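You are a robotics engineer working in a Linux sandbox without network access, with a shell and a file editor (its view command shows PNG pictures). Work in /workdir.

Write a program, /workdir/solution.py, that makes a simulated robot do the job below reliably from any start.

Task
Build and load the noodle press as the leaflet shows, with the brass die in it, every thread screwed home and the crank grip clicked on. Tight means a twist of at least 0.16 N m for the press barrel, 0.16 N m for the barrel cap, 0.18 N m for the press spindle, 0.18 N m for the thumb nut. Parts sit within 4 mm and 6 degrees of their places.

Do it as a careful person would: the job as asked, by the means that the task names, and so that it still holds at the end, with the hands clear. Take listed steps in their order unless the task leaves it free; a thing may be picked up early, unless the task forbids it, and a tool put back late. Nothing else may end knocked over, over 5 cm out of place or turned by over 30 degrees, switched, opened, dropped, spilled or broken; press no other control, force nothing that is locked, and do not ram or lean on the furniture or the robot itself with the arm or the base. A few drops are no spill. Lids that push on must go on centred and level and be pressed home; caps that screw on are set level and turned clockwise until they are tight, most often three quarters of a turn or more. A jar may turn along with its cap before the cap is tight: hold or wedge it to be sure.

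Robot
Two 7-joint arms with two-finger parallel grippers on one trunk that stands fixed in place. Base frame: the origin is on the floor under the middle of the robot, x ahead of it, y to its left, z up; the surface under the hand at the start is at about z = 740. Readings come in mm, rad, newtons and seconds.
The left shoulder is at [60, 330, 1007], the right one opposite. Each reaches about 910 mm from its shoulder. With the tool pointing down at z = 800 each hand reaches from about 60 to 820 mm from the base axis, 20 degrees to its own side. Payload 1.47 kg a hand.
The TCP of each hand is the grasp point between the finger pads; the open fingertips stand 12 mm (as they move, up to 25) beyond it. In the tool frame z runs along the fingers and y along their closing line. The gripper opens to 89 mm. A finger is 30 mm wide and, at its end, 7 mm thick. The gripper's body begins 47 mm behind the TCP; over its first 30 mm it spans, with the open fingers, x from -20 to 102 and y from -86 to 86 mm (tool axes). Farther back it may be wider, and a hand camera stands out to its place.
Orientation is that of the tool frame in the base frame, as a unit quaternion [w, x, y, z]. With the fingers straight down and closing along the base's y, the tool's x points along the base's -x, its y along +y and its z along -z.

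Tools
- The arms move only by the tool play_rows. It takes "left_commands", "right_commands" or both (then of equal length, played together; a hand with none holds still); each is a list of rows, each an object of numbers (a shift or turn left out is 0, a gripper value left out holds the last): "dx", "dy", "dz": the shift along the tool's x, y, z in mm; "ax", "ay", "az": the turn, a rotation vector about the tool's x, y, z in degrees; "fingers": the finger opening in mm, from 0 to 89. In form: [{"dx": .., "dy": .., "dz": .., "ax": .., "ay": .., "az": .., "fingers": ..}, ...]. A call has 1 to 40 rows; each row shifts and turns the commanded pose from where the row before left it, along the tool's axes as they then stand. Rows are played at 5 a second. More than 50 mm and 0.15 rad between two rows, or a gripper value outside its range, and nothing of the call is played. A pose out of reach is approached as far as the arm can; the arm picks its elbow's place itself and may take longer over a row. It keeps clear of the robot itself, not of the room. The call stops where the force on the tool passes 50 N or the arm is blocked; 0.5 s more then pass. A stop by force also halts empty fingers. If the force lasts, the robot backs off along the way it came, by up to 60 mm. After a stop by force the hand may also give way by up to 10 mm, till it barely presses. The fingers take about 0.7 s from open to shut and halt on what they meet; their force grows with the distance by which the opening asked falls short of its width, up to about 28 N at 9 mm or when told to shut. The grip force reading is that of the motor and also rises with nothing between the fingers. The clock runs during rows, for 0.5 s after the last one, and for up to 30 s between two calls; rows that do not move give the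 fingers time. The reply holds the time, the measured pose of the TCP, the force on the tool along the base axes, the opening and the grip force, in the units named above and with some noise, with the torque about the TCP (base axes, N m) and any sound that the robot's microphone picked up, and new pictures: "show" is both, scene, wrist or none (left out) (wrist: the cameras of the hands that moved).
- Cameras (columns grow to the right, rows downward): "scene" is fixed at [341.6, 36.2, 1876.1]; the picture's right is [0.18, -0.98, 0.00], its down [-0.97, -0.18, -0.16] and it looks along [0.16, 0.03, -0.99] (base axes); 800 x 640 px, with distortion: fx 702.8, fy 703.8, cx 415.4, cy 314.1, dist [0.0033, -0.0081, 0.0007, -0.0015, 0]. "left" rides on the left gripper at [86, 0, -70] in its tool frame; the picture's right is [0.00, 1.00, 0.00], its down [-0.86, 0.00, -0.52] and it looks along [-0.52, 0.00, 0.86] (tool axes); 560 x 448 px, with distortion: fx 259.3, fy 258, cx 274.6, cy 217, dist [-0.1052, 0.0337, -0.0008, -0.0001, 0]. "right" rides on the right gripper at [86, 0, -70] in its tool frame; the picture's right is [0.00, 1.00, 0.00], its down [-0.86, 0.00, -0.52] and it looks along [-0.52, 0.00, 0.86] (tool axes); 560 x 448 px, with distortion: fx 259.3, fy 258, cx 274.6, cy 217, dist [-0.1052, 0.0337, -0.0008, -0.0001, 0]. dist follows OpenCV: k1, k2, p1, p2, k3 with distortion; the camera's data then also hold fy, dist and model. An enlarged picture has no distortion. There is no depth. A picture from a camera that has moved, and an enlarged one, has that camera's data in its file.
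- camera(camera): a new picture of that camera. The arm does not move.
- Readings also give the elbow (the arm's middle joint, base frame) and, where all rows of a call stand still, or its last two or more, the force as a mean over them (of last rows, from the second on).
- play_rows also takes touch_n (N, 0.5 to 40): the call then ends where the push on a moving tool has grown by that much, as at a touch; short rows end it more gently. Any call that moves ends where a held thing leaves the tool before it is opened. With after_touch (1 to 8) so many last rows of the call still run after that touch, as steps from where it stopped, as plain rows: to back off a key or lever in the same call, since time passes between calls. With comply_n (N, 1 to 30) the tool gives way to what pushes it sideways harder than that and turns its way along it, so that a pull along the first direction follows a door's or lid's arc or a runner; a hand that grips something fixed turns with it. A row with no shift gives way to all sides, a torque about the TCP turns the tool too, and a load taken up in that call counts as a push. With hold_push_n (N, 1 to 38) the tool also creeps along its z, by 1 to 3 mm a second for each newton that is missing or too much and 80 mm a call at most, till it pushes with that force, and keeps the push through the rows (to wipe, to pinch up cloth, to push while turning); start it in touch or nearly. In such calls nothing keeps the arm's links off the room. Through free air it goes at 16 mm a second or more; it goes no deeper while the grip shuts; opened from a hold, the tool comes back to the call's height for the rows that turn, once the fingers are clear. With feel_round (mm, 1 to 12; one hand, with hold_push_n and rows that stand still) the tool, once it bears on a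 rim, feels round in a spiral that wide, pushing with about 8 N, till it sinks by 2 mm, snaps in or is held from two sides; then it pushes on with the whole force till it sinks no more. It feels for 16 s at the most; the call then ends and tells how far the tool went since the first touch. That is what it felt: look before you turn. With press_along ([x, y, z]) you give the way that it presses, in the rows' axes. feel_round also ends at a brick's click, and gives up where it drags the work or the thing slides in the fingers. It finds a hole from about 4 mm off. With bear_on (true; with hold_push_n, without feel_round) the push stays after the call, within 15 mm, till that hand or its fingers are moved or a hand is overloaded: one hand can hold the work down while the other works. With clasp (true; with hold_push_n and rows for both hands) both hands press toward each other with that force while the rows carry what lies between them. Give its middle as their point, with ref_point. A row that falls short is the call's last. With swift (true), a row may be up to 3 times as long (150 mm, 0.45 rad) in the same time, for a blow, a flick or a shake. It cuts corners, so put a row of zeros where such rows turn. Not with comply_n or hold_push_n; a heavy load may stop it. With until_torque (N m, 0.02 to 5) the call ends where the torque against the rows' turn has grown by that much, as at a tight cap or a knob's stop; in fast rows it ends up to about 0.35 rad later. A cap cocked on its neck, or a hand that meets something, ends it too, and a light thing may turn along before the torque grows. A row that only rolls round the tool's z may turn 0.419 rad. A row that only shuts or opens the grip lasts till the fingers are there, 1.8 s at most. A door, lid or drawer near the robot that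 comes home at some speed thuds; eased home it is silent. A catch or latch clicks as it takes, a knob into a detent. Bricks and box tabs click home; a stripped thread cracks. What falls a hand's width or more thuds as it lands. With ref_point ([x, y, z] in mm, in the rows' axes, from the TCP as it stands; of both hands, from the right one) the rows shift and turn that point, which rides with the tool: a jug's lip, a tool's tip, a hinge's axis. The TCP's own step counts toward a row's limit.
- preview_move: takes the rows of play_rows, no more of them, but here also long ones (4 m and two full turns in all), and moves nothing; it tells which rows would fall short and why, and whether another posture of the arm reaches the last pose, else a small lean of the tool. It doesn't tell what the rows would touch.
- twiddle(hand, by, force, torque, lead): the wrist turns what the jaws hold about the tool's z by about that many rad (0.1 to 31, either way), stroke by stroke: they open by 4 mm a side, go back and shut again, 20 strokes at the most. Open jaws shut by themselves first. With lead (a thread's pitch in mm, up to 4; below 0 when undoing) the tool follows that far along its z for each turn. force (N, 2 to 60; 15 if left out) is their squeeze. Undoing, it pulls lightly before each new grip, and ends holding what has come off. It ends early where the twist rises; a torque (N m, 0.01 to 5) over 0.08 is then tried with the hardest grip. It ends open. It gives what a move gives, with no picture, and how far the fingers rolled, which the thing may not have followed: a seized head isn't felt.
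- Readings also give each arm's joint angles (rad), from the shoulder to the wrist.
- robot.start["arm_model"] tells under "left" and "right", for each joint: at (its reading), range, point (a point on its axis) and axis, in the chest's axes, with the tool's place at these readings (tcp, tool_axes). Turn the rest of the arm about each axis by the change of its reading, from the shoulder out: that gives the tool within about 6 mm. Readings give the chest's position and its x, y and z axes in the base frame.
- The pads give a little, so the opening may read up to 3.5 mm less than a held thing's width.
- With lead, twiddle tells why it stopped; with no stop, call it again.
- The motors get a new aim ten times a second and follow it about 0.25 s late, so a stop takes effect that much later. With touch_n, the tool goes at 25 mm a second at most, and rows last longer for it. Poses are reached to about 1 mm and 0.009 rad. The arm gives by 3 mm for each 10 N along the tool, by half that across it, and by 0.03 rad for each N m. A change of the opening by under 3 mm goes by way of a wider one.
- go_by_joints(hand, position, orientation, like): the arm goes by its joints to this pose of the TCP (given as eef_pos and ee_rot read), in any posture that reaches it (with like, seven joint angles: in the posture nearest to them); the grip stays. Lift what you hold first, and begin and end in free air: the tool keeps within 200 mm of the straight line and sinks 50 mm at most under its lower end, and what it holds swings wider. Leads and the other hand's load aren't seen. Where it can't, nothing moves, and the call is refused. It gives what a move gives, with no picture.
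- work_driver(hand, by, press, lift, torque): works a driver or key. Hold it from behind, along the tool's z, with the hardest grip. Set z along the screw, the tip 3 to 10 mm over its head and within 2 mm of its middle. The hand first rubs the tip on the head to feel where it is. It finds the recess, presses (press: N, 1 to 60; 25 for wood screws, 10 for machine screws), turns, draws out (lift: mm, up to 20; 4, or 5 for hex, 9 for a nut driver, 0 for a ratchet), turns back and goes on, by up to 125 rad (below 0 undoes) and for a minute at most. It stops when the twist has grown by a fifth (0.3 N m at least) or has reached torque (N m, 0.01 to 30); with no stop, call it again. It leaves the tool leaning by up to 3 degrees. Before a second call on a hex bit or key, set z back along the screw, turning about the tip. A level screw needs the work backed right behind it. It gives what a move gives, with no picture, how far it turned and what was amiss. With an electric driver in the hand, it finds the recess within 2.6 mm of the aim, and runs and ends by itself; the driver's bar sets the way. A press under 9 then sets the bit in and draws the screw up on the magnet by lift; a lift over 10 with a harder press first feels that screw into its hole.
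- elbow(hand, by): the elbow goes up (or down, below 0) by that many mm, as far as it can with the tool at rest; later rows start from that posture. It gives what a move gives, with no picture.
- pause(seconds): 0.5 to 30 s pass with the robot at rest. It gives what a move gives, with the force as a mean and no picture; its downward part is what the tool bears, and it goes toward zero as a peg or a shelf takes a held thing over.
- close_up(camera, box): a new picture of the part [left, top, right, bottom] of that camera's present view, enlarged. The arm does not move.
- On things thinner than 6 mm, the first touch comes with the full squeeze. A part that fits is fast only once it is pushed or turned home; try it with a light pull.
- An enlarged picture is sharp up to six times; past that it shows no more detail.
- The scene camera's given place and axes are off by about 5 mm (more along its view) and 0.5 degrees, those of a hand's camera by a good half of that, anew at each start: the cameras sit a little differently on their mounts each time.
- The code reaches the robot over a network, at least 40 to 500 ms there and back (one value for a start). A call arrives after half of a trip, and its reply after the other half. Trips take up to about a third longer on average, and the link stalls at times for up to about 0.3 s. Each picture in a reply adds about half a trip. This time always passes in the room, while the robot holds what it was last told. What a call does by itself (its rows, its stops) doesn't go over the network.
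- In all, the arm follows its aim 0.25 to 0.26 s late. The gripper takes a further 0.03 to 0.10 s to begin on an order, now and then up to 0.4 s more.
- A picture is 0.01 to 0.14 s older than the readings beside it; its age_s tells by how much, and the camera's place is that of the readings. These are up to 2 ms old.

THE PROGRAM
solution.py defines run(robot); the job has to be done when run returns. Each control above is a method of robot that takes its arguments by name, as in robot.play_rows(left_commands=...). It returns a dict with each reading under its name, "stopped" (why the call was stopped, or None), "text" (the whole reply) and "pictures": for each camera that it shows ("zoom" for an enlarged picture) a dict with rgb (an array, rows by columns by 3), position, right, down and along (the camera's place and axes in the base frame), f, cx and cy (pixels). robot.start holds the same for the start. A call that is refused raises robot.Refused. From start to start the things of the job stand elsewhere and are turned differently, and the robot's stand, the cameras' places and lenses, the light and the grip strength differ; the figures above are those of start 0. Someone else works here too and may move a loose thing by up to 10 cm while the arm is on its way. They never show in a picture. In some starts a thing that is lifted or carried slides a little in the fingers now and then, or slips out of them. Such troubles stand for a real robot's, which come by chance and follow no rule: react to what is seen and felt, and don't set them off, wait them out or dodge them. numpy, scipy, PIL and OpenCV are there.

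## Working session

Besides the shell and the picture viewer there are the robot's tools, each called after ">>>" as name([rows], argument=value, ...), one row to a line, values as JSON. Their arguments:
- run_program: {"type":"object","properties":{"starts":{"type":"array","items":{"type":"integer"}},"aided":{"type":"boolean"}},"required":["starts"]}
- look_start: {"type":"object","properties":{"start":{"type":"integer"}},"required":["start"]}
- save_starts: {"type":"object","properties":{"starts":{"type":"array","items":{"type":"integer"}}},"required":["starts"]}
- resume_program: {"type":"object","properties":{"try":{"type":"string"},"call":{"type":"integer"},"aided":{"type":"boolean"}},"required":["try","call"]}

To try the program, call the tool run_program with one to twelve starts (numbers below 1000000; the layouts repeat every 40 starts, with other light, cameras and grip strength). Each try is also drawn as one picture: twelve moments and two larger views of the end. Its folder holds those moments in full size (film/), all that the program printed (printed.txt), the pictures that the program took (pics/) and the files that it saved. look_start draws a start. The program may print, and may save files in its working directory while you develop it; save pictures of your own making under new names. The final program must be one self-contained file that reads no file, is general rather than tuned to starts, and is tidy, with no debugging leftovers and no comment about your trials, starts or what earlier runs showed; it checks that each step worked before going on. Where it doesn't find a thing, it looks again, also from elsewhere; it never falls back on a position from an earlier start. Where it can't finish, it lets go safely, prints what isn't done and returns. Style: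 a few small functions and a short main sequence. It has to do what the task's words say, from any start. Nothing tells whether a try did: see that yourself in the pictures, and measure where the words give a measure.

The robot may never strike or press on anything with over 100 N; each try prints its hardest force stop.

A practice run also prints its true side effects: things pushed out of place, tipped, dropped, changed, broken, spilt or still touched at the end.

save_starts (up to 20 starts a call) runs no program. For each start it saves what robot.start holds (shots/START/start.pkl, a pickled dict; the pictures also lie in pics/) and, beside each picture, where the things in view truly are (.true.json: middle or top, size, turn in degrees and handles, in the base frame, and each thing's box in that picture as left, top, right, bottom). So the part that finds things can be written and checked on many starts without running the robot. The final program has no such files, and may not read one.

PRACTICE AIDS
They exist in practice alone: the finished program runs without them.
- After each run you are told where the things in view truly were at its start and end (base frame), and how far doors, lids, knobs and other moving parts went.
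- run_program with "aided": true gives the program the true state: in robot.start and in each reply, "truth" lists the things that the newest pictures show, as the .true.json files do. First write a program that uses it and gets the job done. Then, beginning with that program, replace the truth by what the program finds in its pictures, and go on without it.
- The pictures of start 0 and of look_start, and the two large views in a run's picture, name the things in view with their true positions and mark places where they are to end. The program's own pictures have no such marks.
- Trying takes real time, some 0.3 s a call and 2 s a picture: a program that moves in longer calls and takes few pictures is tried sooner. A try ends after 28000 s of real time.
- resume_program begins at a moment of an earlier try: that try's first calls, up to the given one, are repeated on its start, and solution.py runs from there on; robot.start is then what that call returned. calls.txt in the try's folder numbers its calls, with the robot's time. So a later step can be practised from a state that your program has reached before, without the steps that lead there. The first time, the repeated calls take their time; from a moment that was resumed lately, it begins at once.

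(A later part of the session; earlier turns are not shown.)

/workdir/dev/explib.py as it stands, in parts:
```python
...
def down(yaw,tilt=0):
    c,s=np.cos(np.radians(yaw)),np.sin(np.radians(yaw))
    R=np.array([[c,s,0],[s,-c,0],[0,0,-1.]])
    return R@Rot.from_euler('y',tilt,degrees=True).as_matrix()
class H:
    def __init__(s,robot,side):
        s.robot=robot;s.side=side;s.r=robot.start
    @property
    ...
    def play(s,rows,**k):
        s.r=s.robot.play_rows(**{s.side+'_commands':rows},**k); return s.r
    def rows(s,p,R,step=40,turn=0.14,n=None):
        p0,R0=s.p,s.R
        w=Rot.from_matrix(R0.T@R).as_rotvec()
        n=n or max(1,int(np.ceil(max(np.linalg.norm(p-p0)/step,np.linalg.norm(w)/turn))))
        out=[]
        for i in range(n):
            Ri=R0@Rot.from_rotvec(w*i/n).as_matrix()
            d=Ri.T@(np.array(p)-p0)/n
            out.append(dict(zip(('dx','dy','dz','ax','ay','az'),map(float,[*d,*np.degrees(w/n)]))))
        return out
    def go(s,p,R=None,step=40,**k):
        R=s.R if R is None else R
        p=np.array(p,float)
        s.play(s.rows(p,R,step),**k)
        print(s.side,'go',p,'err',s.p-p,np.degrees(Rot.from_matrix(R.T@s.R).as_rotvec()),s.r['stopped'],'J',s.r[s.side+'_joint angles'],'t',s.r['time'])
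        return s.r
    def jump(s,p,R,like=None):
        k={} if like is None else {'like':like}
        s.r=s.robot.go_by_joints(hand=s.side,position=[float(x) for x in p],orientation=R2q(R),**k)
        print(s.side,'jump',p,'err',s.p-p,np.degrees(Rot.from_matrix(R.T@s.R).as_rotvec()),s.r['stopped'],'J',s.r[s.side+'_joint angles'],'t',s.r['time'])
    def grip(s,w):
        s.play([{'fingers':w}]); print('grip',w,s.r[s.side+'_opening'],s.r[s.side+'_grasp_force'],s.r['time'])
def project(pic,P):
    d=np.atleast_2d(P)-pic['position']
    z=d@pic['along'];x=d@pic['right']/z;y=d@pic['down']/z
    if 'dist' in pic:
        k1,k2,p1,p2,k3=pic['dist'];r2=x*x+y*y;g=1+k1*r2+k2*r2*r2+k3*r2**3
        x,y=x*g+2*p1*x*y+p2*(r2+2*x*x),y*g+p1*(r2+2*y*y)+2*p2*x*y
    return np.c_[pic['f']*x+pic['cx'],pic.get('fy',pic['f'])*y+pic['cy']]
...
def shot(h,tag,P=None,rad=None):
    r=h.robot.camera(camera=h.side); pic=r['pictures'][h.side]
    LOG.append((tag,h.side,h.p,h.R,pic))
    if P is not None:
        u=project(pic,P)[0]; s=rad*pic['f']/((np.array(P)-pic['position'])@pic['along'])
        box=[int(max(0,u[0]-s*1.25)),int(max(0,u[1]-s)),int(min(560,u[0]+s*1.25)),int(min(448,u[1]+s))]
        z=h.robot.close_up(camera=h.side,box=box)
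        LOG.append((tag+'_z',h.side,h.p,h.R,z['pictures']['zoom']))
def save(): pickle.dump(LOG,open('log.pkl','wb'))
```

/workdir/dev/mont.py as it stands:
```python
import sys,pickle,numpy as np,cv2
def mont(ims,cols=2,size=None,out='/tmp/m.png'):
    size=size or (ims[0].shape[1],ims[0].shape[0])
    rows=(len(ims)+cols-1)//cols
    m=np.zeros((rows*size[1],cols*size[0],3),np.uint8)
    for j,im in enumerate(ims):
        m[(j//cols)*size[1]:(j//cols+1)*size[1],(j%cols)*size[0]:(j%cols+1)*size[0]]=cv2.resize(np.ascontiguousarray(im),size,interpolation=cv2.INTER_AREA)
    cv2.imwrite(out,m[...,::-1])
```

View /tmp/m.png

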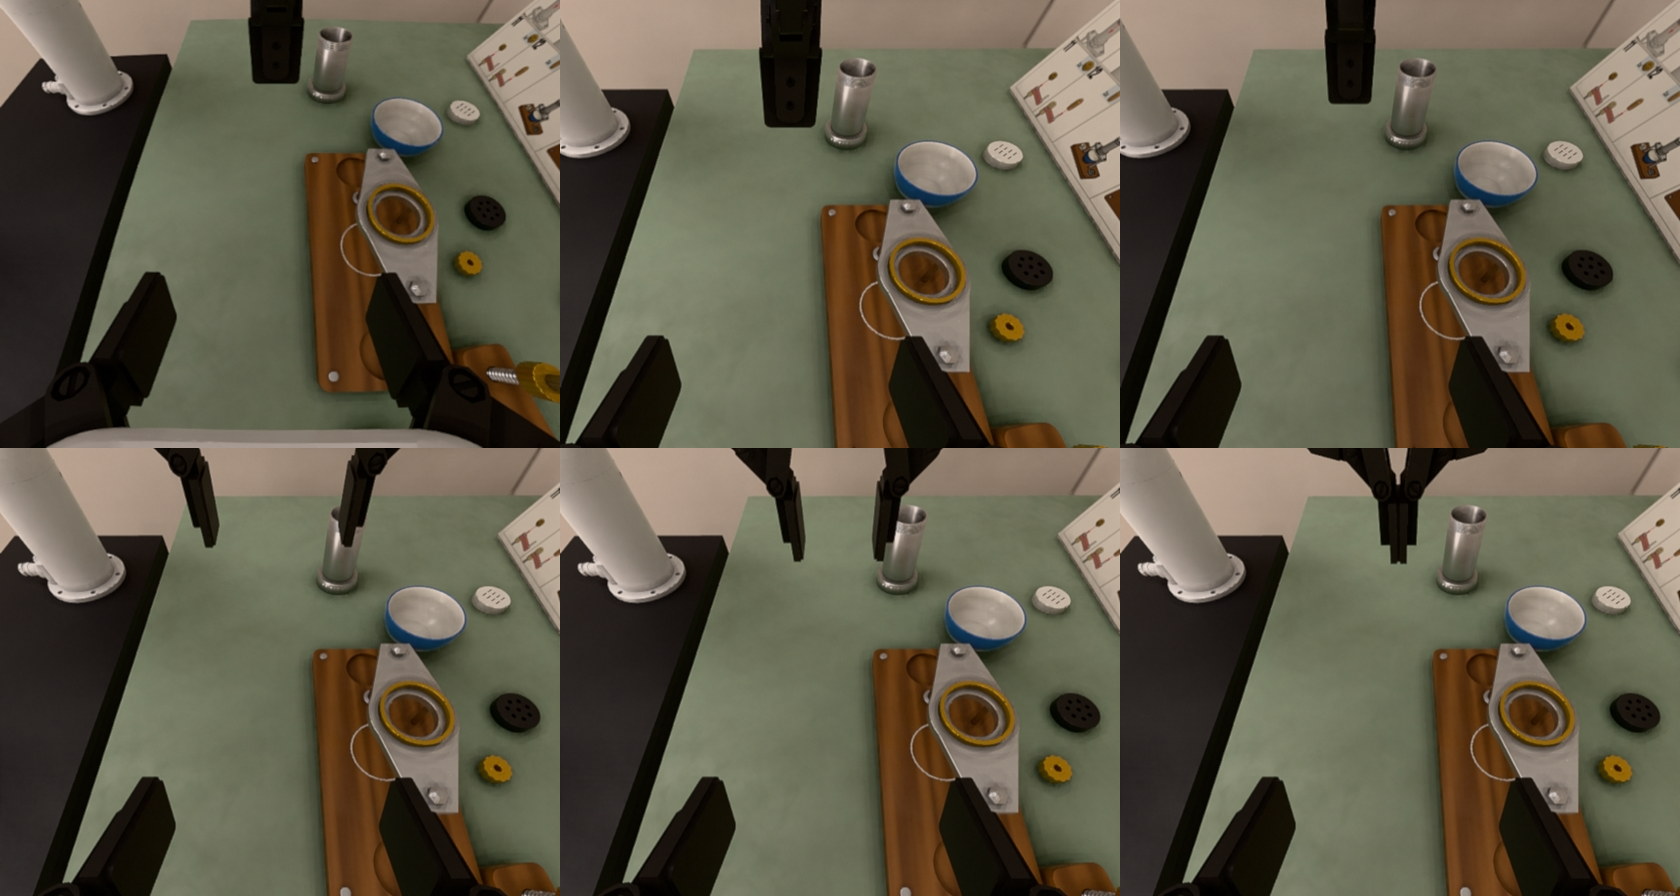

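```bash
cd /workdir/dev && python3 - <<'E'
s=open('explib.py').read()
s=s.replace("s.robot=robot;s.side=side;s.r=robot.start","s.robot=robot;s.side=side;s.r=robot.start;s.cp=s.p;s.cR=s.R")
s=s.replace("s.r=s.robot.play_rows(**{s.side+'_commands':rows},**k); return s.r","""s.r=s.robot.play_rows(**{s.side+'_commands':rows},**k)
        for w in rows:
            s.cp=s.cp+s.cR@np.array([w.get(a,0) for a in ('dx','dy','dz')]); s.cR=s.cR@Rot.from_rotvec(np.radians([w.get(a,0) for a in ('ax','ay','az')])).as_matrix()
        if s.r['stopped']: s.cp=s.p;s.cR=s.R
        return s.r""")
s=s.replace("p0,R0=s.p,s.R","p0,R0=s.cp,s.cR").replace("R=s.R if R is None","R=s.cR if R is None")
s=s.replace("        print(s.side,'jump'","        s.cp=np.array(p,float);s.cR=R\n        print(s.side,'jump'")
s+='''
CAM=np.array([86,0,-70.])
def aim(P,az,el,dist,flip=False):
    """camera looks at P from azimuth az, elevation el"""
    a,e=np.radians([az,el]); v=np.array([np.cos(a)*np.cos(e),np.sin(a)*np.cos(e),np.sin(e)])
    R=down(az,-(90-el-31.2)) if not flip else down(az+180,(90-el+31.2))
    return np.array(P)+dist*v-R@CAM,R
'''
open('explib.py','w').write(s)
exec(s)
for f in (0,1):
    p,R=aim([0,0,0],20,50,200,f); print(p,R@np.array([-.518,0,.855]),-(p+R@CAM)/200)
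E
cat > e1.py <<'E'
def view(h,tag,P,az,el,dist,rad):
    p,R=aim(P,az,el,dist)
    try: h.jump(p,R)
    except h.robot.Refused as e: print(tag,'refused',e); return
    shot(h,tag,P,rad)
def run(robot):
    L,Rr=H(robot,'left'),H(robot,'right')
    L.jump([400,200,1050],down(0))
    view(Rr,'g_side',[430,200,1130],-90,20,330,150)
    L.jump([400,200,1050],down(90))
    shot(Rr,'g_front',[400,200,1130],150)
    L.grip(30)
    shot(Rr,'g_front30',[400,200,1100],90)
    L.grip(89)
    shot(Rr,'g_front89',[400,200,1100],90)
    L.jump([330,500,1100],down(0))
    S=[490,0,800]
    for az,el,d in ((0,70,280),(180,60,280),(180,28,300),(-90,60,280),(-150,35,300)):
        view(Rr,f'stand{az}_{el}',S,az,el,d,130)
        shot(Rr,f'ring{az}_{el}',[490,0,830],45)
    for n,P,rad in (('spindle',[616,-139,820],45),('grip',[629,-223,790],35),('crank',[743,-190,755],50),('piston',[624,-348,755],30),('dough',[492,-326,770],45),('cap',[745,-282,755],35),('nut',[643,-19,748],20)):
        az=np.degrees(np.arctan2(P[1]+330,P[0]-60))
        view(Rr,n+'_a',P,az+180,75,260,rad)
        view(Rr,n+'_b',P,az+200,40,270,rad)
    Rr.jump([330,-500,1100],down(0))
    for n,P,rad in (('barrel',[497,322,800],65),('bowl',[602,195,765],60),('slot',[744,265,750],32),('coarse',[698,56,750],32)):
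        az=np.degrees(np.arctan2(P[1]-330,P[0]-60))
        view(L,n+'_a',P,az+180,75,260,rad)
        view(L,n+'_b',P,az+150,35,290,rad)
    save()
E
cat explib.py e1.py > ../solution.py
```

```text
[30.88 11.24 97.19] [-0.6  -0.22 -0.77] [-0.6  -0.22 -0.77]
[84.58 30.78 49.24] [-0.6  -0.22 -0.77] [-0.6  -0.22 -0.77]
```

>>> run_program(starts=[7], aided=true)

```text
start 7: the program ran to its end; ended at 77 s after 96 calls; force stops 0; side effects: none; picture: runs/004_start7/film.png
truly, at the start (base frame, mm): catch bowl middle [602.0, 195.0, 763.0], turned 3.0 degrees; fine die middle [783.0, -75.0, 747.0], turned -128.0 degrees; slotted die middle [744.0, 265.0, 747.0], turned 37.0 degrees; coarse die middle [698.0, 56.0, 747.0], turned 171.0 degrees; rice dough middle [492.0, -326.0, 769.0], turned -157.0 degrees; press piston middle [624.0, -348.0, 755.0], turned 65.0 degrees; press crank middle [743.0, -190.0, 759.0], turned -174.0 degrees; press barrel middle [497.0, 322.0, 792.0], turned -131.0 degrees; barrel cap middle [745.0, -282.0, 754.0], turned -83.0 degrees; press spindle middle [616.0, -139.0, 799.0], turned -81.0 degrees; thumb nut middle [643.0, -19.0, 747.0], turned -117.0 degrees; crank grip middle [629.0, -223.0, 791.0], turned -81.0 degrees
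truly, at the end (base frame, mm): catch bowl middle [602.0, 195.0, 763.0], turned 3.0 degrees; fine die middle [783.0, -75.0, 747.0], turned -128.0 degrees; slotted die middle [744.0, 265.0, 747.0], turned 37.0 degrees; coarse die middle [698.0, 56.0, 747.0], turned 171.0 degrees; rice dough middle [492.0, -326.0, 769.0], turned -157.0 degrees; press piston middle [624.0, -348.0, 755.0], turned 65.0 degrees; press crank middle [743.0, -190.0, 759.0], turned -174.0 degrees; press barrel middle [497.0, 322.0, 792.0], turned -131.0 degrees; barrel cap middle [745.0, -282.0, 754.0], turned -83.0 degrees; press spindle middle [616.0, -139.0, 799.0], turned -81.0 degrees; thumb nut middle [643.0, -19.0, 747.0], turned -117.0 degrees; crank grip middle [629.0, -223.0, 791.0], turned -81.0 degrees; leaflet middle [922.0, 247.0, 873.0], turned -91.0 degrees; spindle rack middle [623.0, -183.0, 761.0], turned -81.0 degrees; dough saucer middle [490.0, -230.0, 747.0], turned -90.0 degrees
  0.28 -0.23] [-0.09 -0.16 -0.14] None J [-2.34, -1.328, 1.337, 1.052, 1.316, 2.135, 2.592] t 41.3
right jump [ 540.51 -275.44  925.  ] err [ 0.49  0.14 -0.1 ] [-0.1   0.14  0.23] None J [-1.567, -0.944, 1.354, 2.25, 1.274, 1.234, 1.848] t 43.9
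crank_a refused it found no way there; nothing moved
right jump [ 655.37 -243.87  890.  ] err [ 0.63 -0.03 -0.1 ] [-0.2  -0.03 -0.15] None J [-1.969, -0.942, 1.742, 1.84, 1.304, 1.141, 1.951] t 45.6
right jump [ 619.77 -347.86  914.93] err [ 0.53  0.46 -0.13] [ 0.17  0.01 -0.18] None J [-2.442, -1.326, 1.433, 1.239, 1.22, 2.014, 2.543] t 47.6
right jump [ 526.27 -380.08  890.  ] err [ 0.03 -0.12  0.4 ] [0.1  0.04 0.07] None J [-1.745, -0.895, 1.417, 2.34, 1.307, 1.115, 1.803] t 49.8
right jump [ 487.76 -326.04  929.93] err [0.54 0.64 0.27] [ 0.06 -0.33 -0.15] None J [-1.983, -1.351, 1.271, 1.866, 1.056, 1.976, 2.292] t 51.8
right jump [ 395.67 -362.07  905.  ] err [-0.07 -0.03 -0.5 ] [-0.12  0.07  0.  ] None J [-1.052, -0.846, 0.853, 2.77, 1.03, 0.995, 1.868] t 53.9
cap_a refused it found no way there; nothing moved
right jump [ 651.04 -323.85  890.  ] err [ 0.46  0.35 -0.4 ] [-0.1  -0.05  0.04] None J [0.108, 0.311, -0.134, 1.976, 0.328, 0.583, 2.459] t 56.3
nut_a refused it found no way there; nothing moved
right jump [574.28 -95.53 883.  ] err [-0.18  0.93  0.4 ] [ 0.23  0.14 -0.16] None J [0.375, 0.241, 0.03, 2.096, 0.251, 0.52, 2.503] t 57.7
right jump [330, -500, 1100] err [0.3 0.1 0.6] [ 0.11 -0.11 -0.23] None J [1.073, -1.178, -0.756, 2.056, -0.768, 2.002, 0.34] t 61.1
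left jump [492.76 322.08 959.93] err [-0.16  0.12 -0.63] [ 0.07  0.01 -0.23] None J [-2.011, -1.309, 1.237, 1.789, 1.018, 2.025, 2.306] t 64.8
left jump [385.09 389.37 936.99] err [ 0.11  0.83 -0.39] [ 0.06  0.04 -0.23] None J [-0.908, -0.742, 0.508, 2.756, 0.85, 1.004, 1.665] t 67.1
left jump [597.89 196.02 924.93] err [ 0.51  0.18 -0.43] [-0.1   0.15  0.16] None J [-2.176, -1.408, 1.293, 1.246, 1.326, 2.119, 2.506] t 69.8
left jump [508.02 285.71 901.99] err [-0.22 -0.01 -0.49] [ 0.06 -0.12  0.06] None J [-1.428, -0.641, 1.316, 2.416, 1.218, 1.016, 1.524] t 72.1
slot_a refused it found no way there; nothing moved
left jump [637.57 340.72 886.99] err [ 0.03 -0.42 -0.29] [0.11 0.15 0.12] None J [-0.241, 0.274, 0.176, 2.054, 0.431, 0.536, 2.098] t 74.7
coarse_a refused it found no way there; nothing moved
left jump [619.83 160.65 886.99] err [-0.23  1.55  0.31] [-0.1  -0.16  0.12] None J [-0.103, 0.304, 0.356, 2.039, 0.33, 0.518, 2.169] t 76.8
```

```bash
cd /workdir/dev; python3 -c "
from mont import *
L=pickle.load(open('../runs/004_start7/log.pkl','rb'))
print([l[0] for l in L if l[0].endswith('_z')])
Z=[l[4]['rgb'] for l in L if l[0].endswith('_z')]
mont(Z[:12],4,(500,400))
mont(Z[12:],4,(500,400),'/tmp/m2.png')"
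```

```text
['g_side_z', 'g_front_z', 'g_front30_z', 'g_front89_z', 'stand0_70_z', 'ring0_70_z', 'stand180_60_z', 'ring180_60_z', 'stand180_28_z', 'ring180_28_z', 'stand-90_60_z', 'ring-90_60_z', 'stand-150_35_z', 'ring-150_35_z', 'spindle_a_z', 'spindle_b_z', 'grip_a_z', 'grip_b_z', 'crank_b_z', 'piston_a_z', 'piston_b_z', 'dough_a_z', 'dough_b_z', 'cap_b_z', 'nut_b_z', 'barrel_a_z', 'barrel_b_z', 'bowl_a_z', 'bowl_b_z', 'slot_b_z', 'coarse_b_z']
```

View /tmp/m.png

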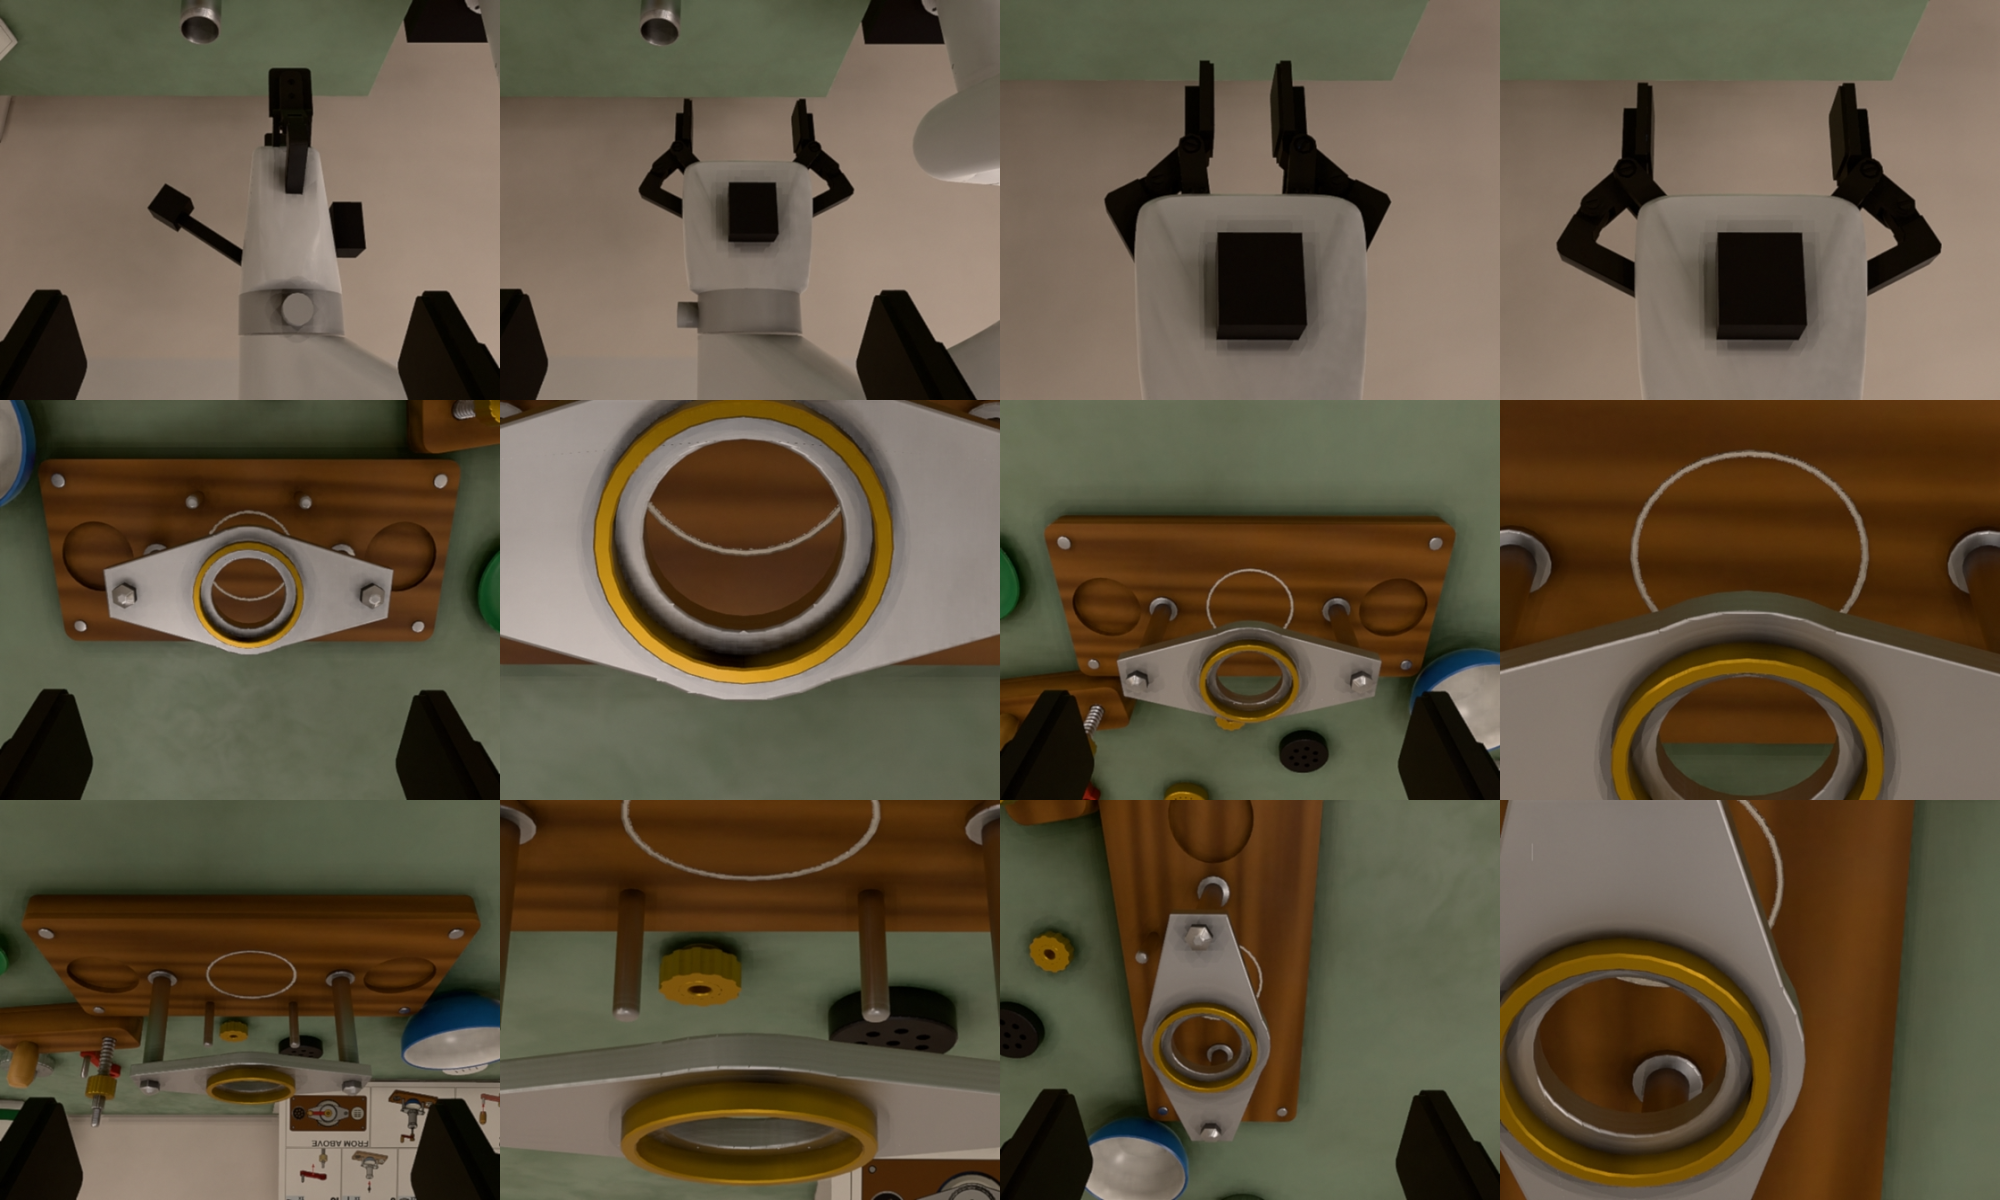

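View /tmp/m2.png

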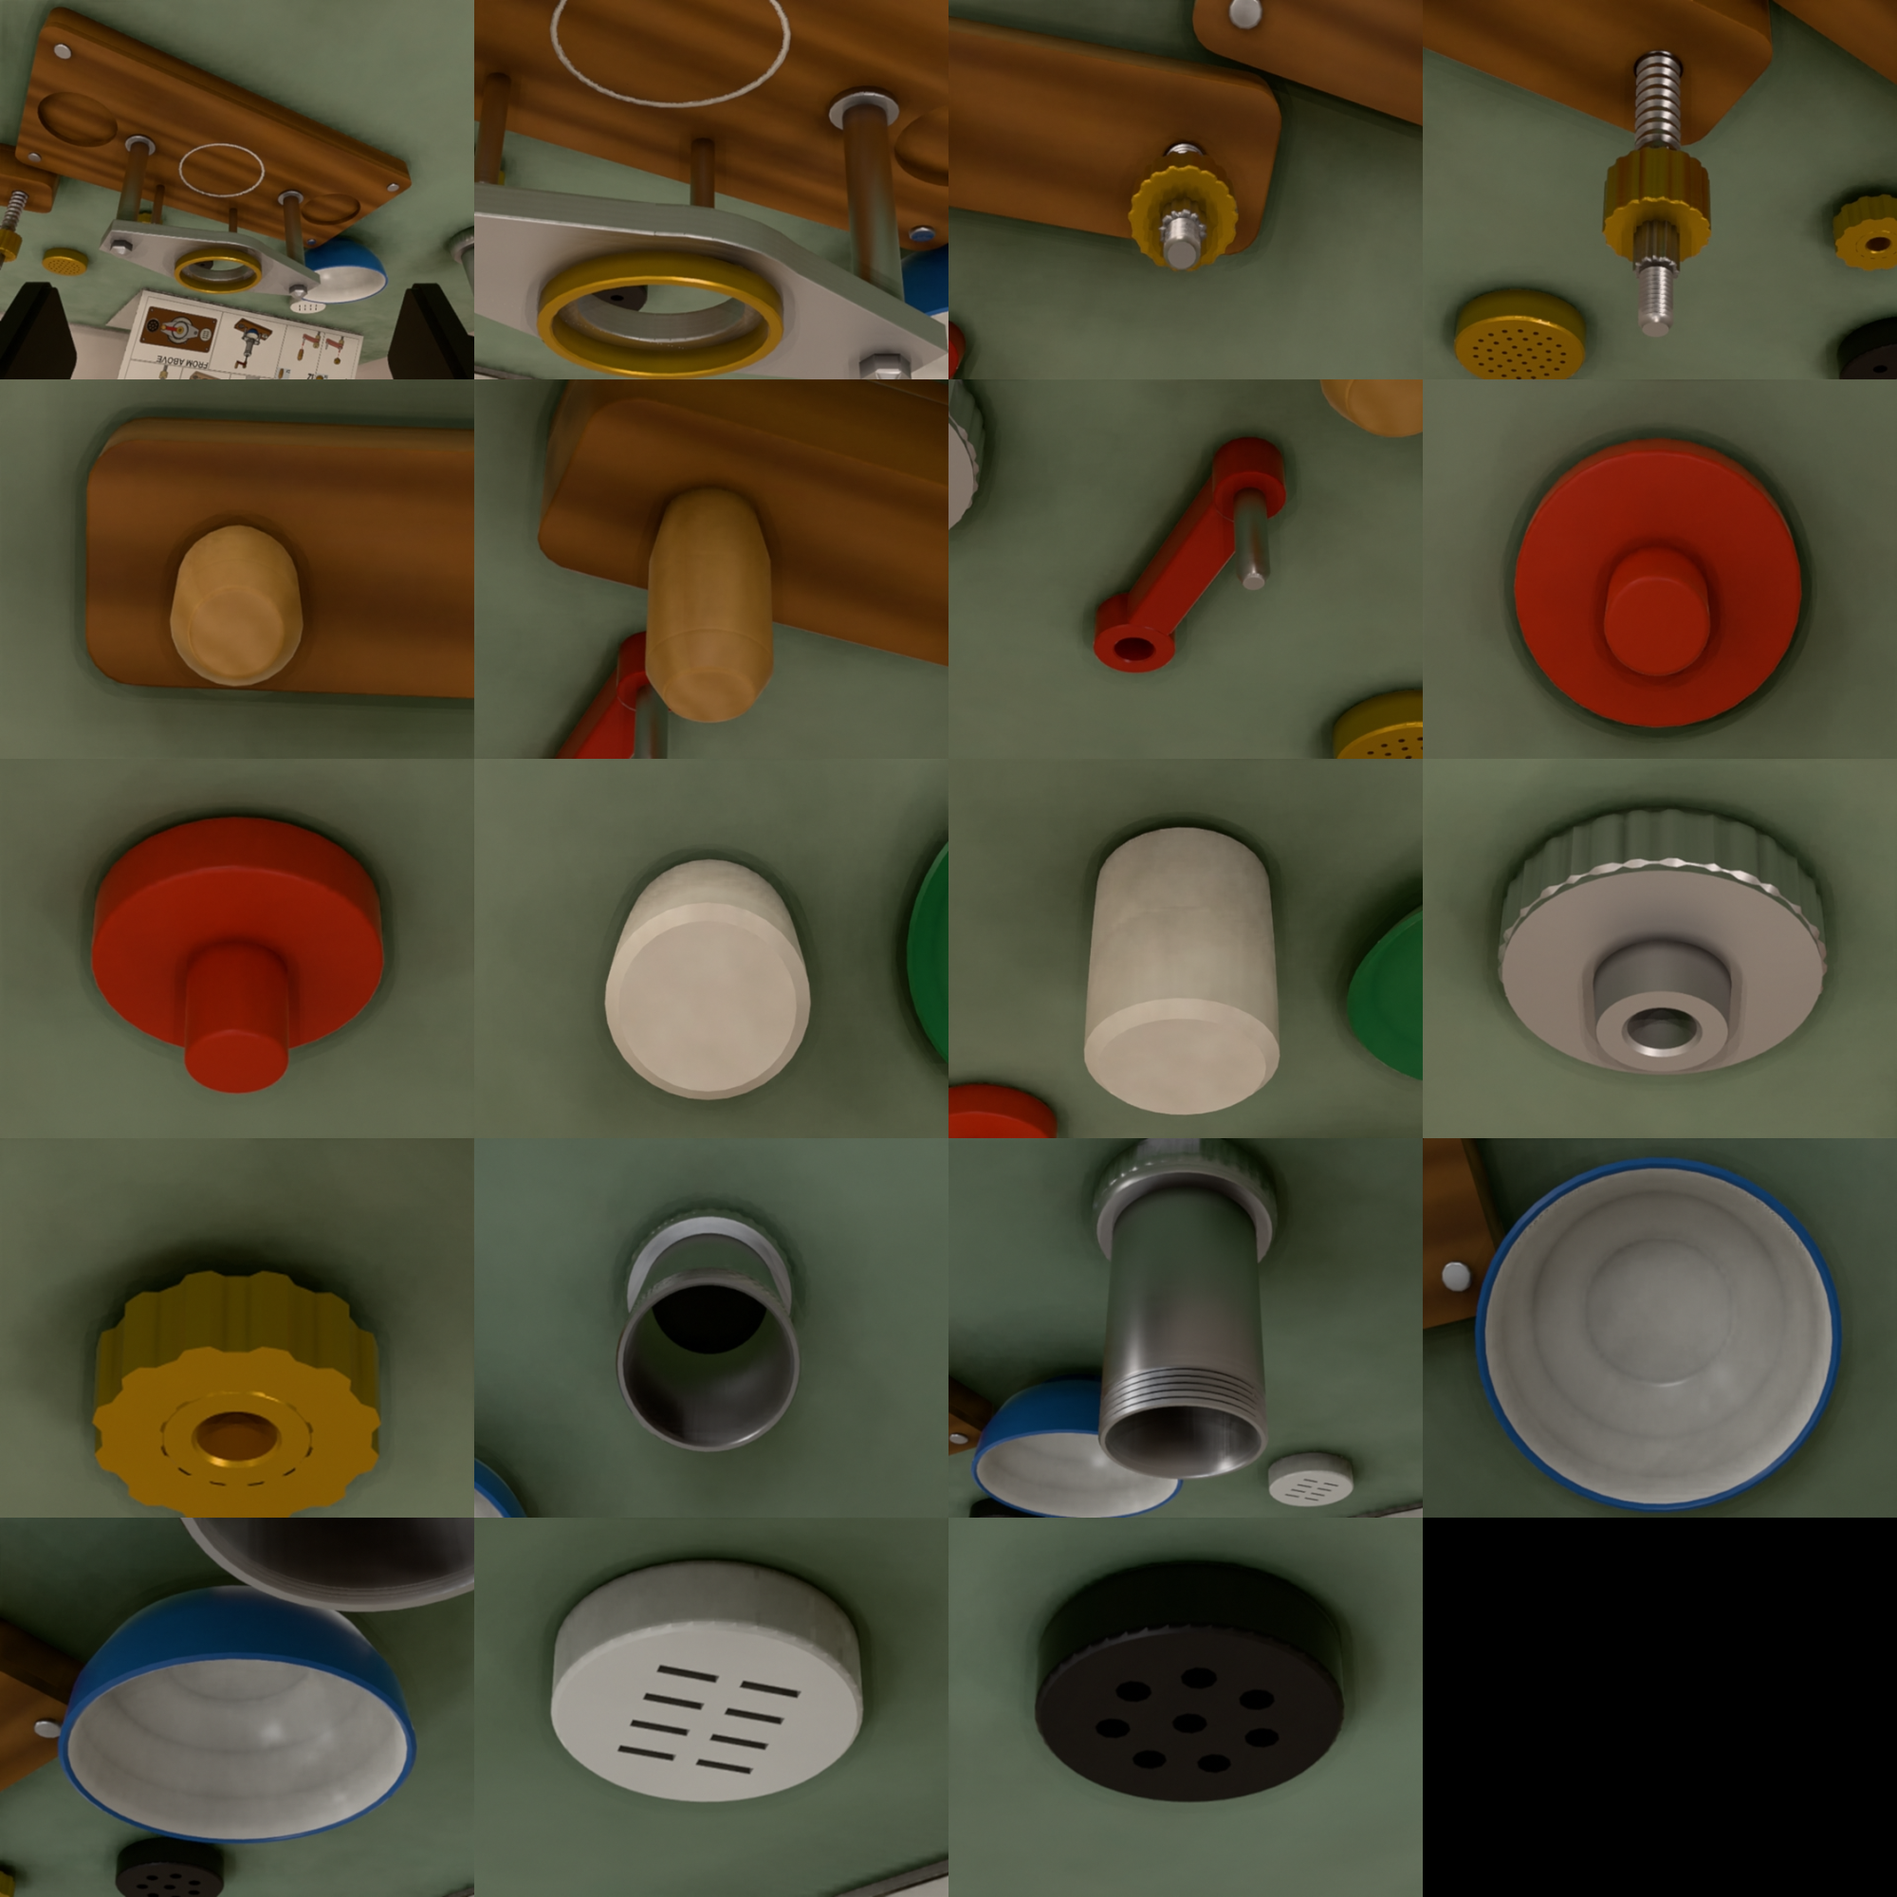

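```bash
cd /workdir/dev; cat > meas.py <<'E'
from explib import *
from mont import mont
from scipy.optimize import least_squares
from scipy.ndimage import map_coordinates, gaussian_filter1d
L={l[0]:l for l in pickle.load(open('../runs/004_start7/log.pkl','rb'))}
def ray(pic,u):
    d=pic['along']+(u[0]-pic['cx'])/pic['f']*pic['right']+(u[1]-pic['cy'])/pic['f']*pic['down']; return d/np.linalg.norm(d)
def tri(obs):
    A=np.zeros((3,3));b=np.zeros(3)
    for t,u in obs:
        pic=L[t][4]; s=pic['rgb'].shape; d=ray(pic,(u[0]*s[1]/500,u[1]*s[0]/400));M=np.eye(3)-np.outer(d,d);A+=M;b+=M@pic['position']
    return np.linalg.solve(A,b)
def onplane(t,u,ax,val):
    pic=L[t][4]; s=pic['rgb'].shape; d=ray(pic,(u[0]*s[1]/500,u[1]*s[0]/400))
    return pic['position']+d*(val-pic['position'][ax])/d[ax]
if __name__=='__main__':
    a,b,c='stand0_70_z','stand180_60_z','stand180_28_z'
    print('screws',tri([(a,(57,81)),(b,(434,264))]),tri([(a,(440,81)),(b,(93,264))]),tri([(a,(80,226)),(b,(435,143)),(c,(457,134))]),tri([(a,(414,226)),(b,(63,143)),(c,(45,134))]))
    print('ring',tri([(a,(248,194)),(b,(250,284)),(c,(251,290))]))
    print('white',tri([(b,(250,204)),(c,(251,174)),(a,(248,157))]))
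    print('bolt',tri([(a,(125,196)),(b,(360,281)),(c,(352,287))]))
    print('pin top',tri([(a,(191,102)),(c,(294,245))]), tri([(a,(305,102)),(c,(208,243))]))
    print('well',tri([(a,(97,156)),(b,(393,206)),(c,(399,174))]))
    print('side',[onplane('g_side_z',u,1,200)-[400,200,1050] for u in ((148,208),(165,185),(193,205),(177,230),(241,262),(256,147),(320,147),(333,202),(364,202),(365,256),(343,292),(240,292),(240,333))])
    print('front',[onplane('g_front89_z',u,1,200)-[400,200,1050] for u in ((138,84),(150,84),(138,108),(127,108),(124,156),(115,166),(57,245),(58,257),(135,297),(150,196),(355,196),(344,84),(356,84),(367,108),(372,156),(442,245))])
    print('front30',[onplane('g_front30_z',u,1,200)-[400,200,1050] for u in ((200,60),(210,60),(199,86),(186,86),(183,133),(179,143),(105,197),(112,210),(135,260),(277,60),(291,60),(304,86),(306,133),(391,200))])
    print('frontwide',[onplane('g_front_z',u,1,200)-[400,200,1050] for u in ((177,302),(177,327),(198,290),(300,290),(182,180),(313,180))])
E
python3 meas.py
```

```text
screws [566.27 144.64 771.91] [ 567.43 -132.41  772.37] [458.74 134.41 768.84] [ 457.74 -133.26  769.26]
ring [514.84   0.14 856.01]
white [512.68   0.19 765.61]
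bolt [513.6   67.59 854.62]
pin top [557.38  35.81 805.75] [556.97 -35.07 803.82]
well [514.03 114.26 765.53]
side [array([111.56,   0.  ,  86.86]), array([99.48,  0.  , 67.28]), array([75.94,  0.  , 84.27]), array([ 87.4 ,   0.  , 104.79]), array([ 37.32,   0.  , 129.63]), array([25.67,  0.  , 33.02]), array([-27.92,   0.  ,  32.92]), array([-35.54,   0.  ,  81.5 ]), array([-60.22,   0.  ,  81.44]), array([-56.96,   0.  , 124.79]), array([-38.22,   0.  , 151.63]), array([ 37.85,   0.  , 151.85]), array([ 37.55,   0.  , 180.53])]
front [array([ 52.88,   0.  , -14.65]), array([ 46.93,   0.  , -14.66]), array([52.56,  0.  , -1.01]), array([57.95,  0.  , -1.01]), array([58.63,  0.  , 25.23]), array([62.74,  0.  , 30.54]), array([87.82,  0.  , 70.61]), array([87.01,  0.  , 76.42]), array([51.64,  0.  , 95.19]), array([45.85,  0.  , 46.09]), array([-49.85,   0.  ,  45.92]), array([-49.15,   0.  , -14.77]), array([-55.09,   0.  , -14.78]), array([-59.39,   0.  ,  -1.16]), array([-59.57,   0.  ,  25.04]), array([-87.5 ,   0.  ,  70.25])]
front30 [array([ 22.06,   0.  , -28.68]), array([ 17.04,   0.  , -28.68]), array([ 22.64,   0.  , -13.54]), array([ 29.08,   0.  , -13.53]), array([30.5 ,  0.  , 12.79]), array([32.41,  0.  , 18.22]), array([66.86,  0.  , 46.64]), array([63.35,  0.  , 53.23]), array([52.07,  0.  , 77.78]), array([-16.59,   0.  , -28.72]), array([-23.61,   0.  , -28.73]), array([-29.31,   0.  , -13.6 ]), array([-28.84,   0.  ,  12.69]), array([-66.44,   0.  ,  47.92])]
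frontwide [array([ 53.91,   0.  , 159.68]), array([ 53.4 ,   0.  , 177.26]), array([ 38.48,   0.  , 150.95]), array([-37.67,   0.  , 150.71]), array([52.65,  0.  , 62.55]), array([-54.85,   0.  ,  62.32])]
```

```bash
cd /workdir/dev; cat > meas2.py <<'E'
from meas import *
def corr(pic,c):
    B=np.array([pic['right'],pic['down'],pic['along']]).T
    B2=B@Rot.from_rotvec(c[3:]/1000).as_matrix()
    return dict(pic,position=pic['position']+B@c[:3],right=B2[:,0],down=B2[:,1],along=B2[:,2])
def circ(c,a): return np.c_[c[0]+c[3]*np.cos(a),c[1]+c[3]*np.sin(a),np.full(len(a),c[2])]
def find(pic,c,a,reach,chan,ridge=False):
    u=project(pic,circ(c,a)); t=project(pic,circ(c,a+0.01))-u; t/=np.linalg.norm(t,axis=1)[:,None]; n=np.c_[t[:,1],-t[:,0]]
    o=project(pic,circ([c[0],c[1],c[2],c[3]+.1],a))-u; n*=np.sign((n*o).sum(1))[:,None]
    sc=pic['f']/((np.array(c[:3])-pic['position'])@pic['along']); rr=max(3,reach*sc)
    s=np.arange(-rr,rr+.1,.5)
    im=cv2.GaussianBlur(pic['rgb'].astype(np.float32),(0,0),0.8)
    X=u[:,None]+s[None,:,None]*n[:,None]
    V=cv2.remap(im,X[...,0].astype(np.float32),X[...,1].astype(np.float32),cv2.INTER_LINEAR,borderMode=cv2.BORDER_REPLICATE)
    if chan is None: g=np.linalg.norm(gaussian_filter1d(V,1.5,axis=1,order=1),axis=2)
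    elif ridge: g=gaussian_filter1d(V@np.array(chan,float),sc*1.2,axis=1); g-=g.min(1)[:,None]
    else: g=-gaussian_filter1d(V@np.array(chan,float),1.5,axis=1,order=1)
    k=g[:,1:-1].argmax(1)+1;i=np.arange(len(a))
    A,B,C=g[i,k-1],g[i,k],g[i,k+1]; off=np.clip((A-C)/(2*(A-2*B+C)-1e-9),-1,1)
    e=u+n*(s[k]+.5*off)[:,None]
    h,w=im.shape[:2]
    ok=(B>(1.5 if not ridge else 15))&(B>=A)&(B>=C)&(u[:,0]>rr)&(u[:,1]>rr)&(u[:,0]<w-rr)&(u[:,1]<h-rr)
    return a[ok],e[ok],n[ok]/sc
def bundle(F,tags,cam,freecam=True,reaches=(4,2,1,.8),show=True):
    names=list(F)
    for reach in reaches:
        obs=[]
        for t in tags:
            pic=corr(L[t][4],cam)
            for j,nm in enumerate(names):
                c,chan,mode=F[nm]
                az=np.arctan2(*(pic['position'][:2]-c[:2])[::-1])
                a={'far':az+np.pi+np.linspace(-1.5,1.5,50),'near':az+np.linspace(-1.5,1.5,50)}.get(mode,np.linspace(0,2*np.pi,int(20+c[3]*2),endpoint=False))
                o=find(pic,c,a,reach,chan,mode=='ridge')
                if len(o[0])>.3*len(a): obs.append((t,j,*o))
        def res(x):
            cm=x[:6] if freecam else cam
            pics={t:corr(L[t][4],cm) for t in tags}
            return np.concatenate([((project(pics[t],circ(x[6+4*j:10+4*j],a))-e)*n).sum(1) for t,j,a,e,n in obs]+[(x-x0)*1e-2])
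        x0=np.r_[cam,np.concatenate([F[n][0] for n in names])]
        r=least_squares(res,x0,loss='cauchy',f_scale=reach/5,max_nfev=30)
        if freecam: cam=r.x[:6]
        for j,nm in enumerate(names): F[nm]=(r.x[6+4*j:10+4*j],*F[nm][1:])
    print('cam',cam,'med res',np.median(abs(r.fun)))
    for nm in names: print(nm,F[nm][0])
    if show:
        ims=[]
        for t in tags:
            pic=corr(L[t][4],cam); im=pic['rgb'].copy()
            for nm in names:
                for u in project(pic,circ(F[nm][0],np.linspace(0,6.28,40))): cv2.circle(im,(int(round(u[0])),int(round(u[1]))),0,(255,0,255),-1)
            ims.append(im)
        mont(ims,3,(560,448))
    return cam
if __name__=='__main__':
    A=np.array
    Y=(.5,.5,-1)
    F={'s1':(A([566,134,769,4.5]),(0,0,1),''),'s2':(A([566,-134,769,4.5]),(0,0,1),''),'s3':(A([458,134,769,4.5]),(0,0,1),''),'s4':(A([458,-134,769,4.5]),(0,0,1),''),
    'white':(A([513,0,766,30.]),(0,0,1),'ridge'),'ro':(A([514,0,856,30.]),Y,'far'),'rob':(A([514,0,850,30.]),Y,'near'),'ri':(A([514,0,856,26.5]),(-.5,-.5,1),'near'),'rib':(A([514,0,850,26.5]),(-.5,-.5,1),'far')}
    tags=[t for t in L if t.endswith('_z') and t[:4] in('stan','ring')]
    cam=bundle(F,tags,np.zeros(6))
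    np.save('cam7.npy',cam)
E
python3 meas2.py
```

```text
cam [ 2.08 -3.32 -8.59  2.3  -2.57 -0.92] med res 0.14112142483991508
s1 [573.83 140.37 761.44   4.81]
s2 [ 573.24 -140.47  761.38    4.78]
s3 [458.17 140.89 761.26   4.89]
s4 [ 457.74 -140.2   761.36    4.88]
white [516.03   0.22 759.75  35.06]
ro [515.82   0.19 854.6   30.96]
rob [515.63   0.22 847.95  30.89]
ri [515.85   0.21 854.56  27.84]
rib [514.66  -0.15 845.63  30.49]
```

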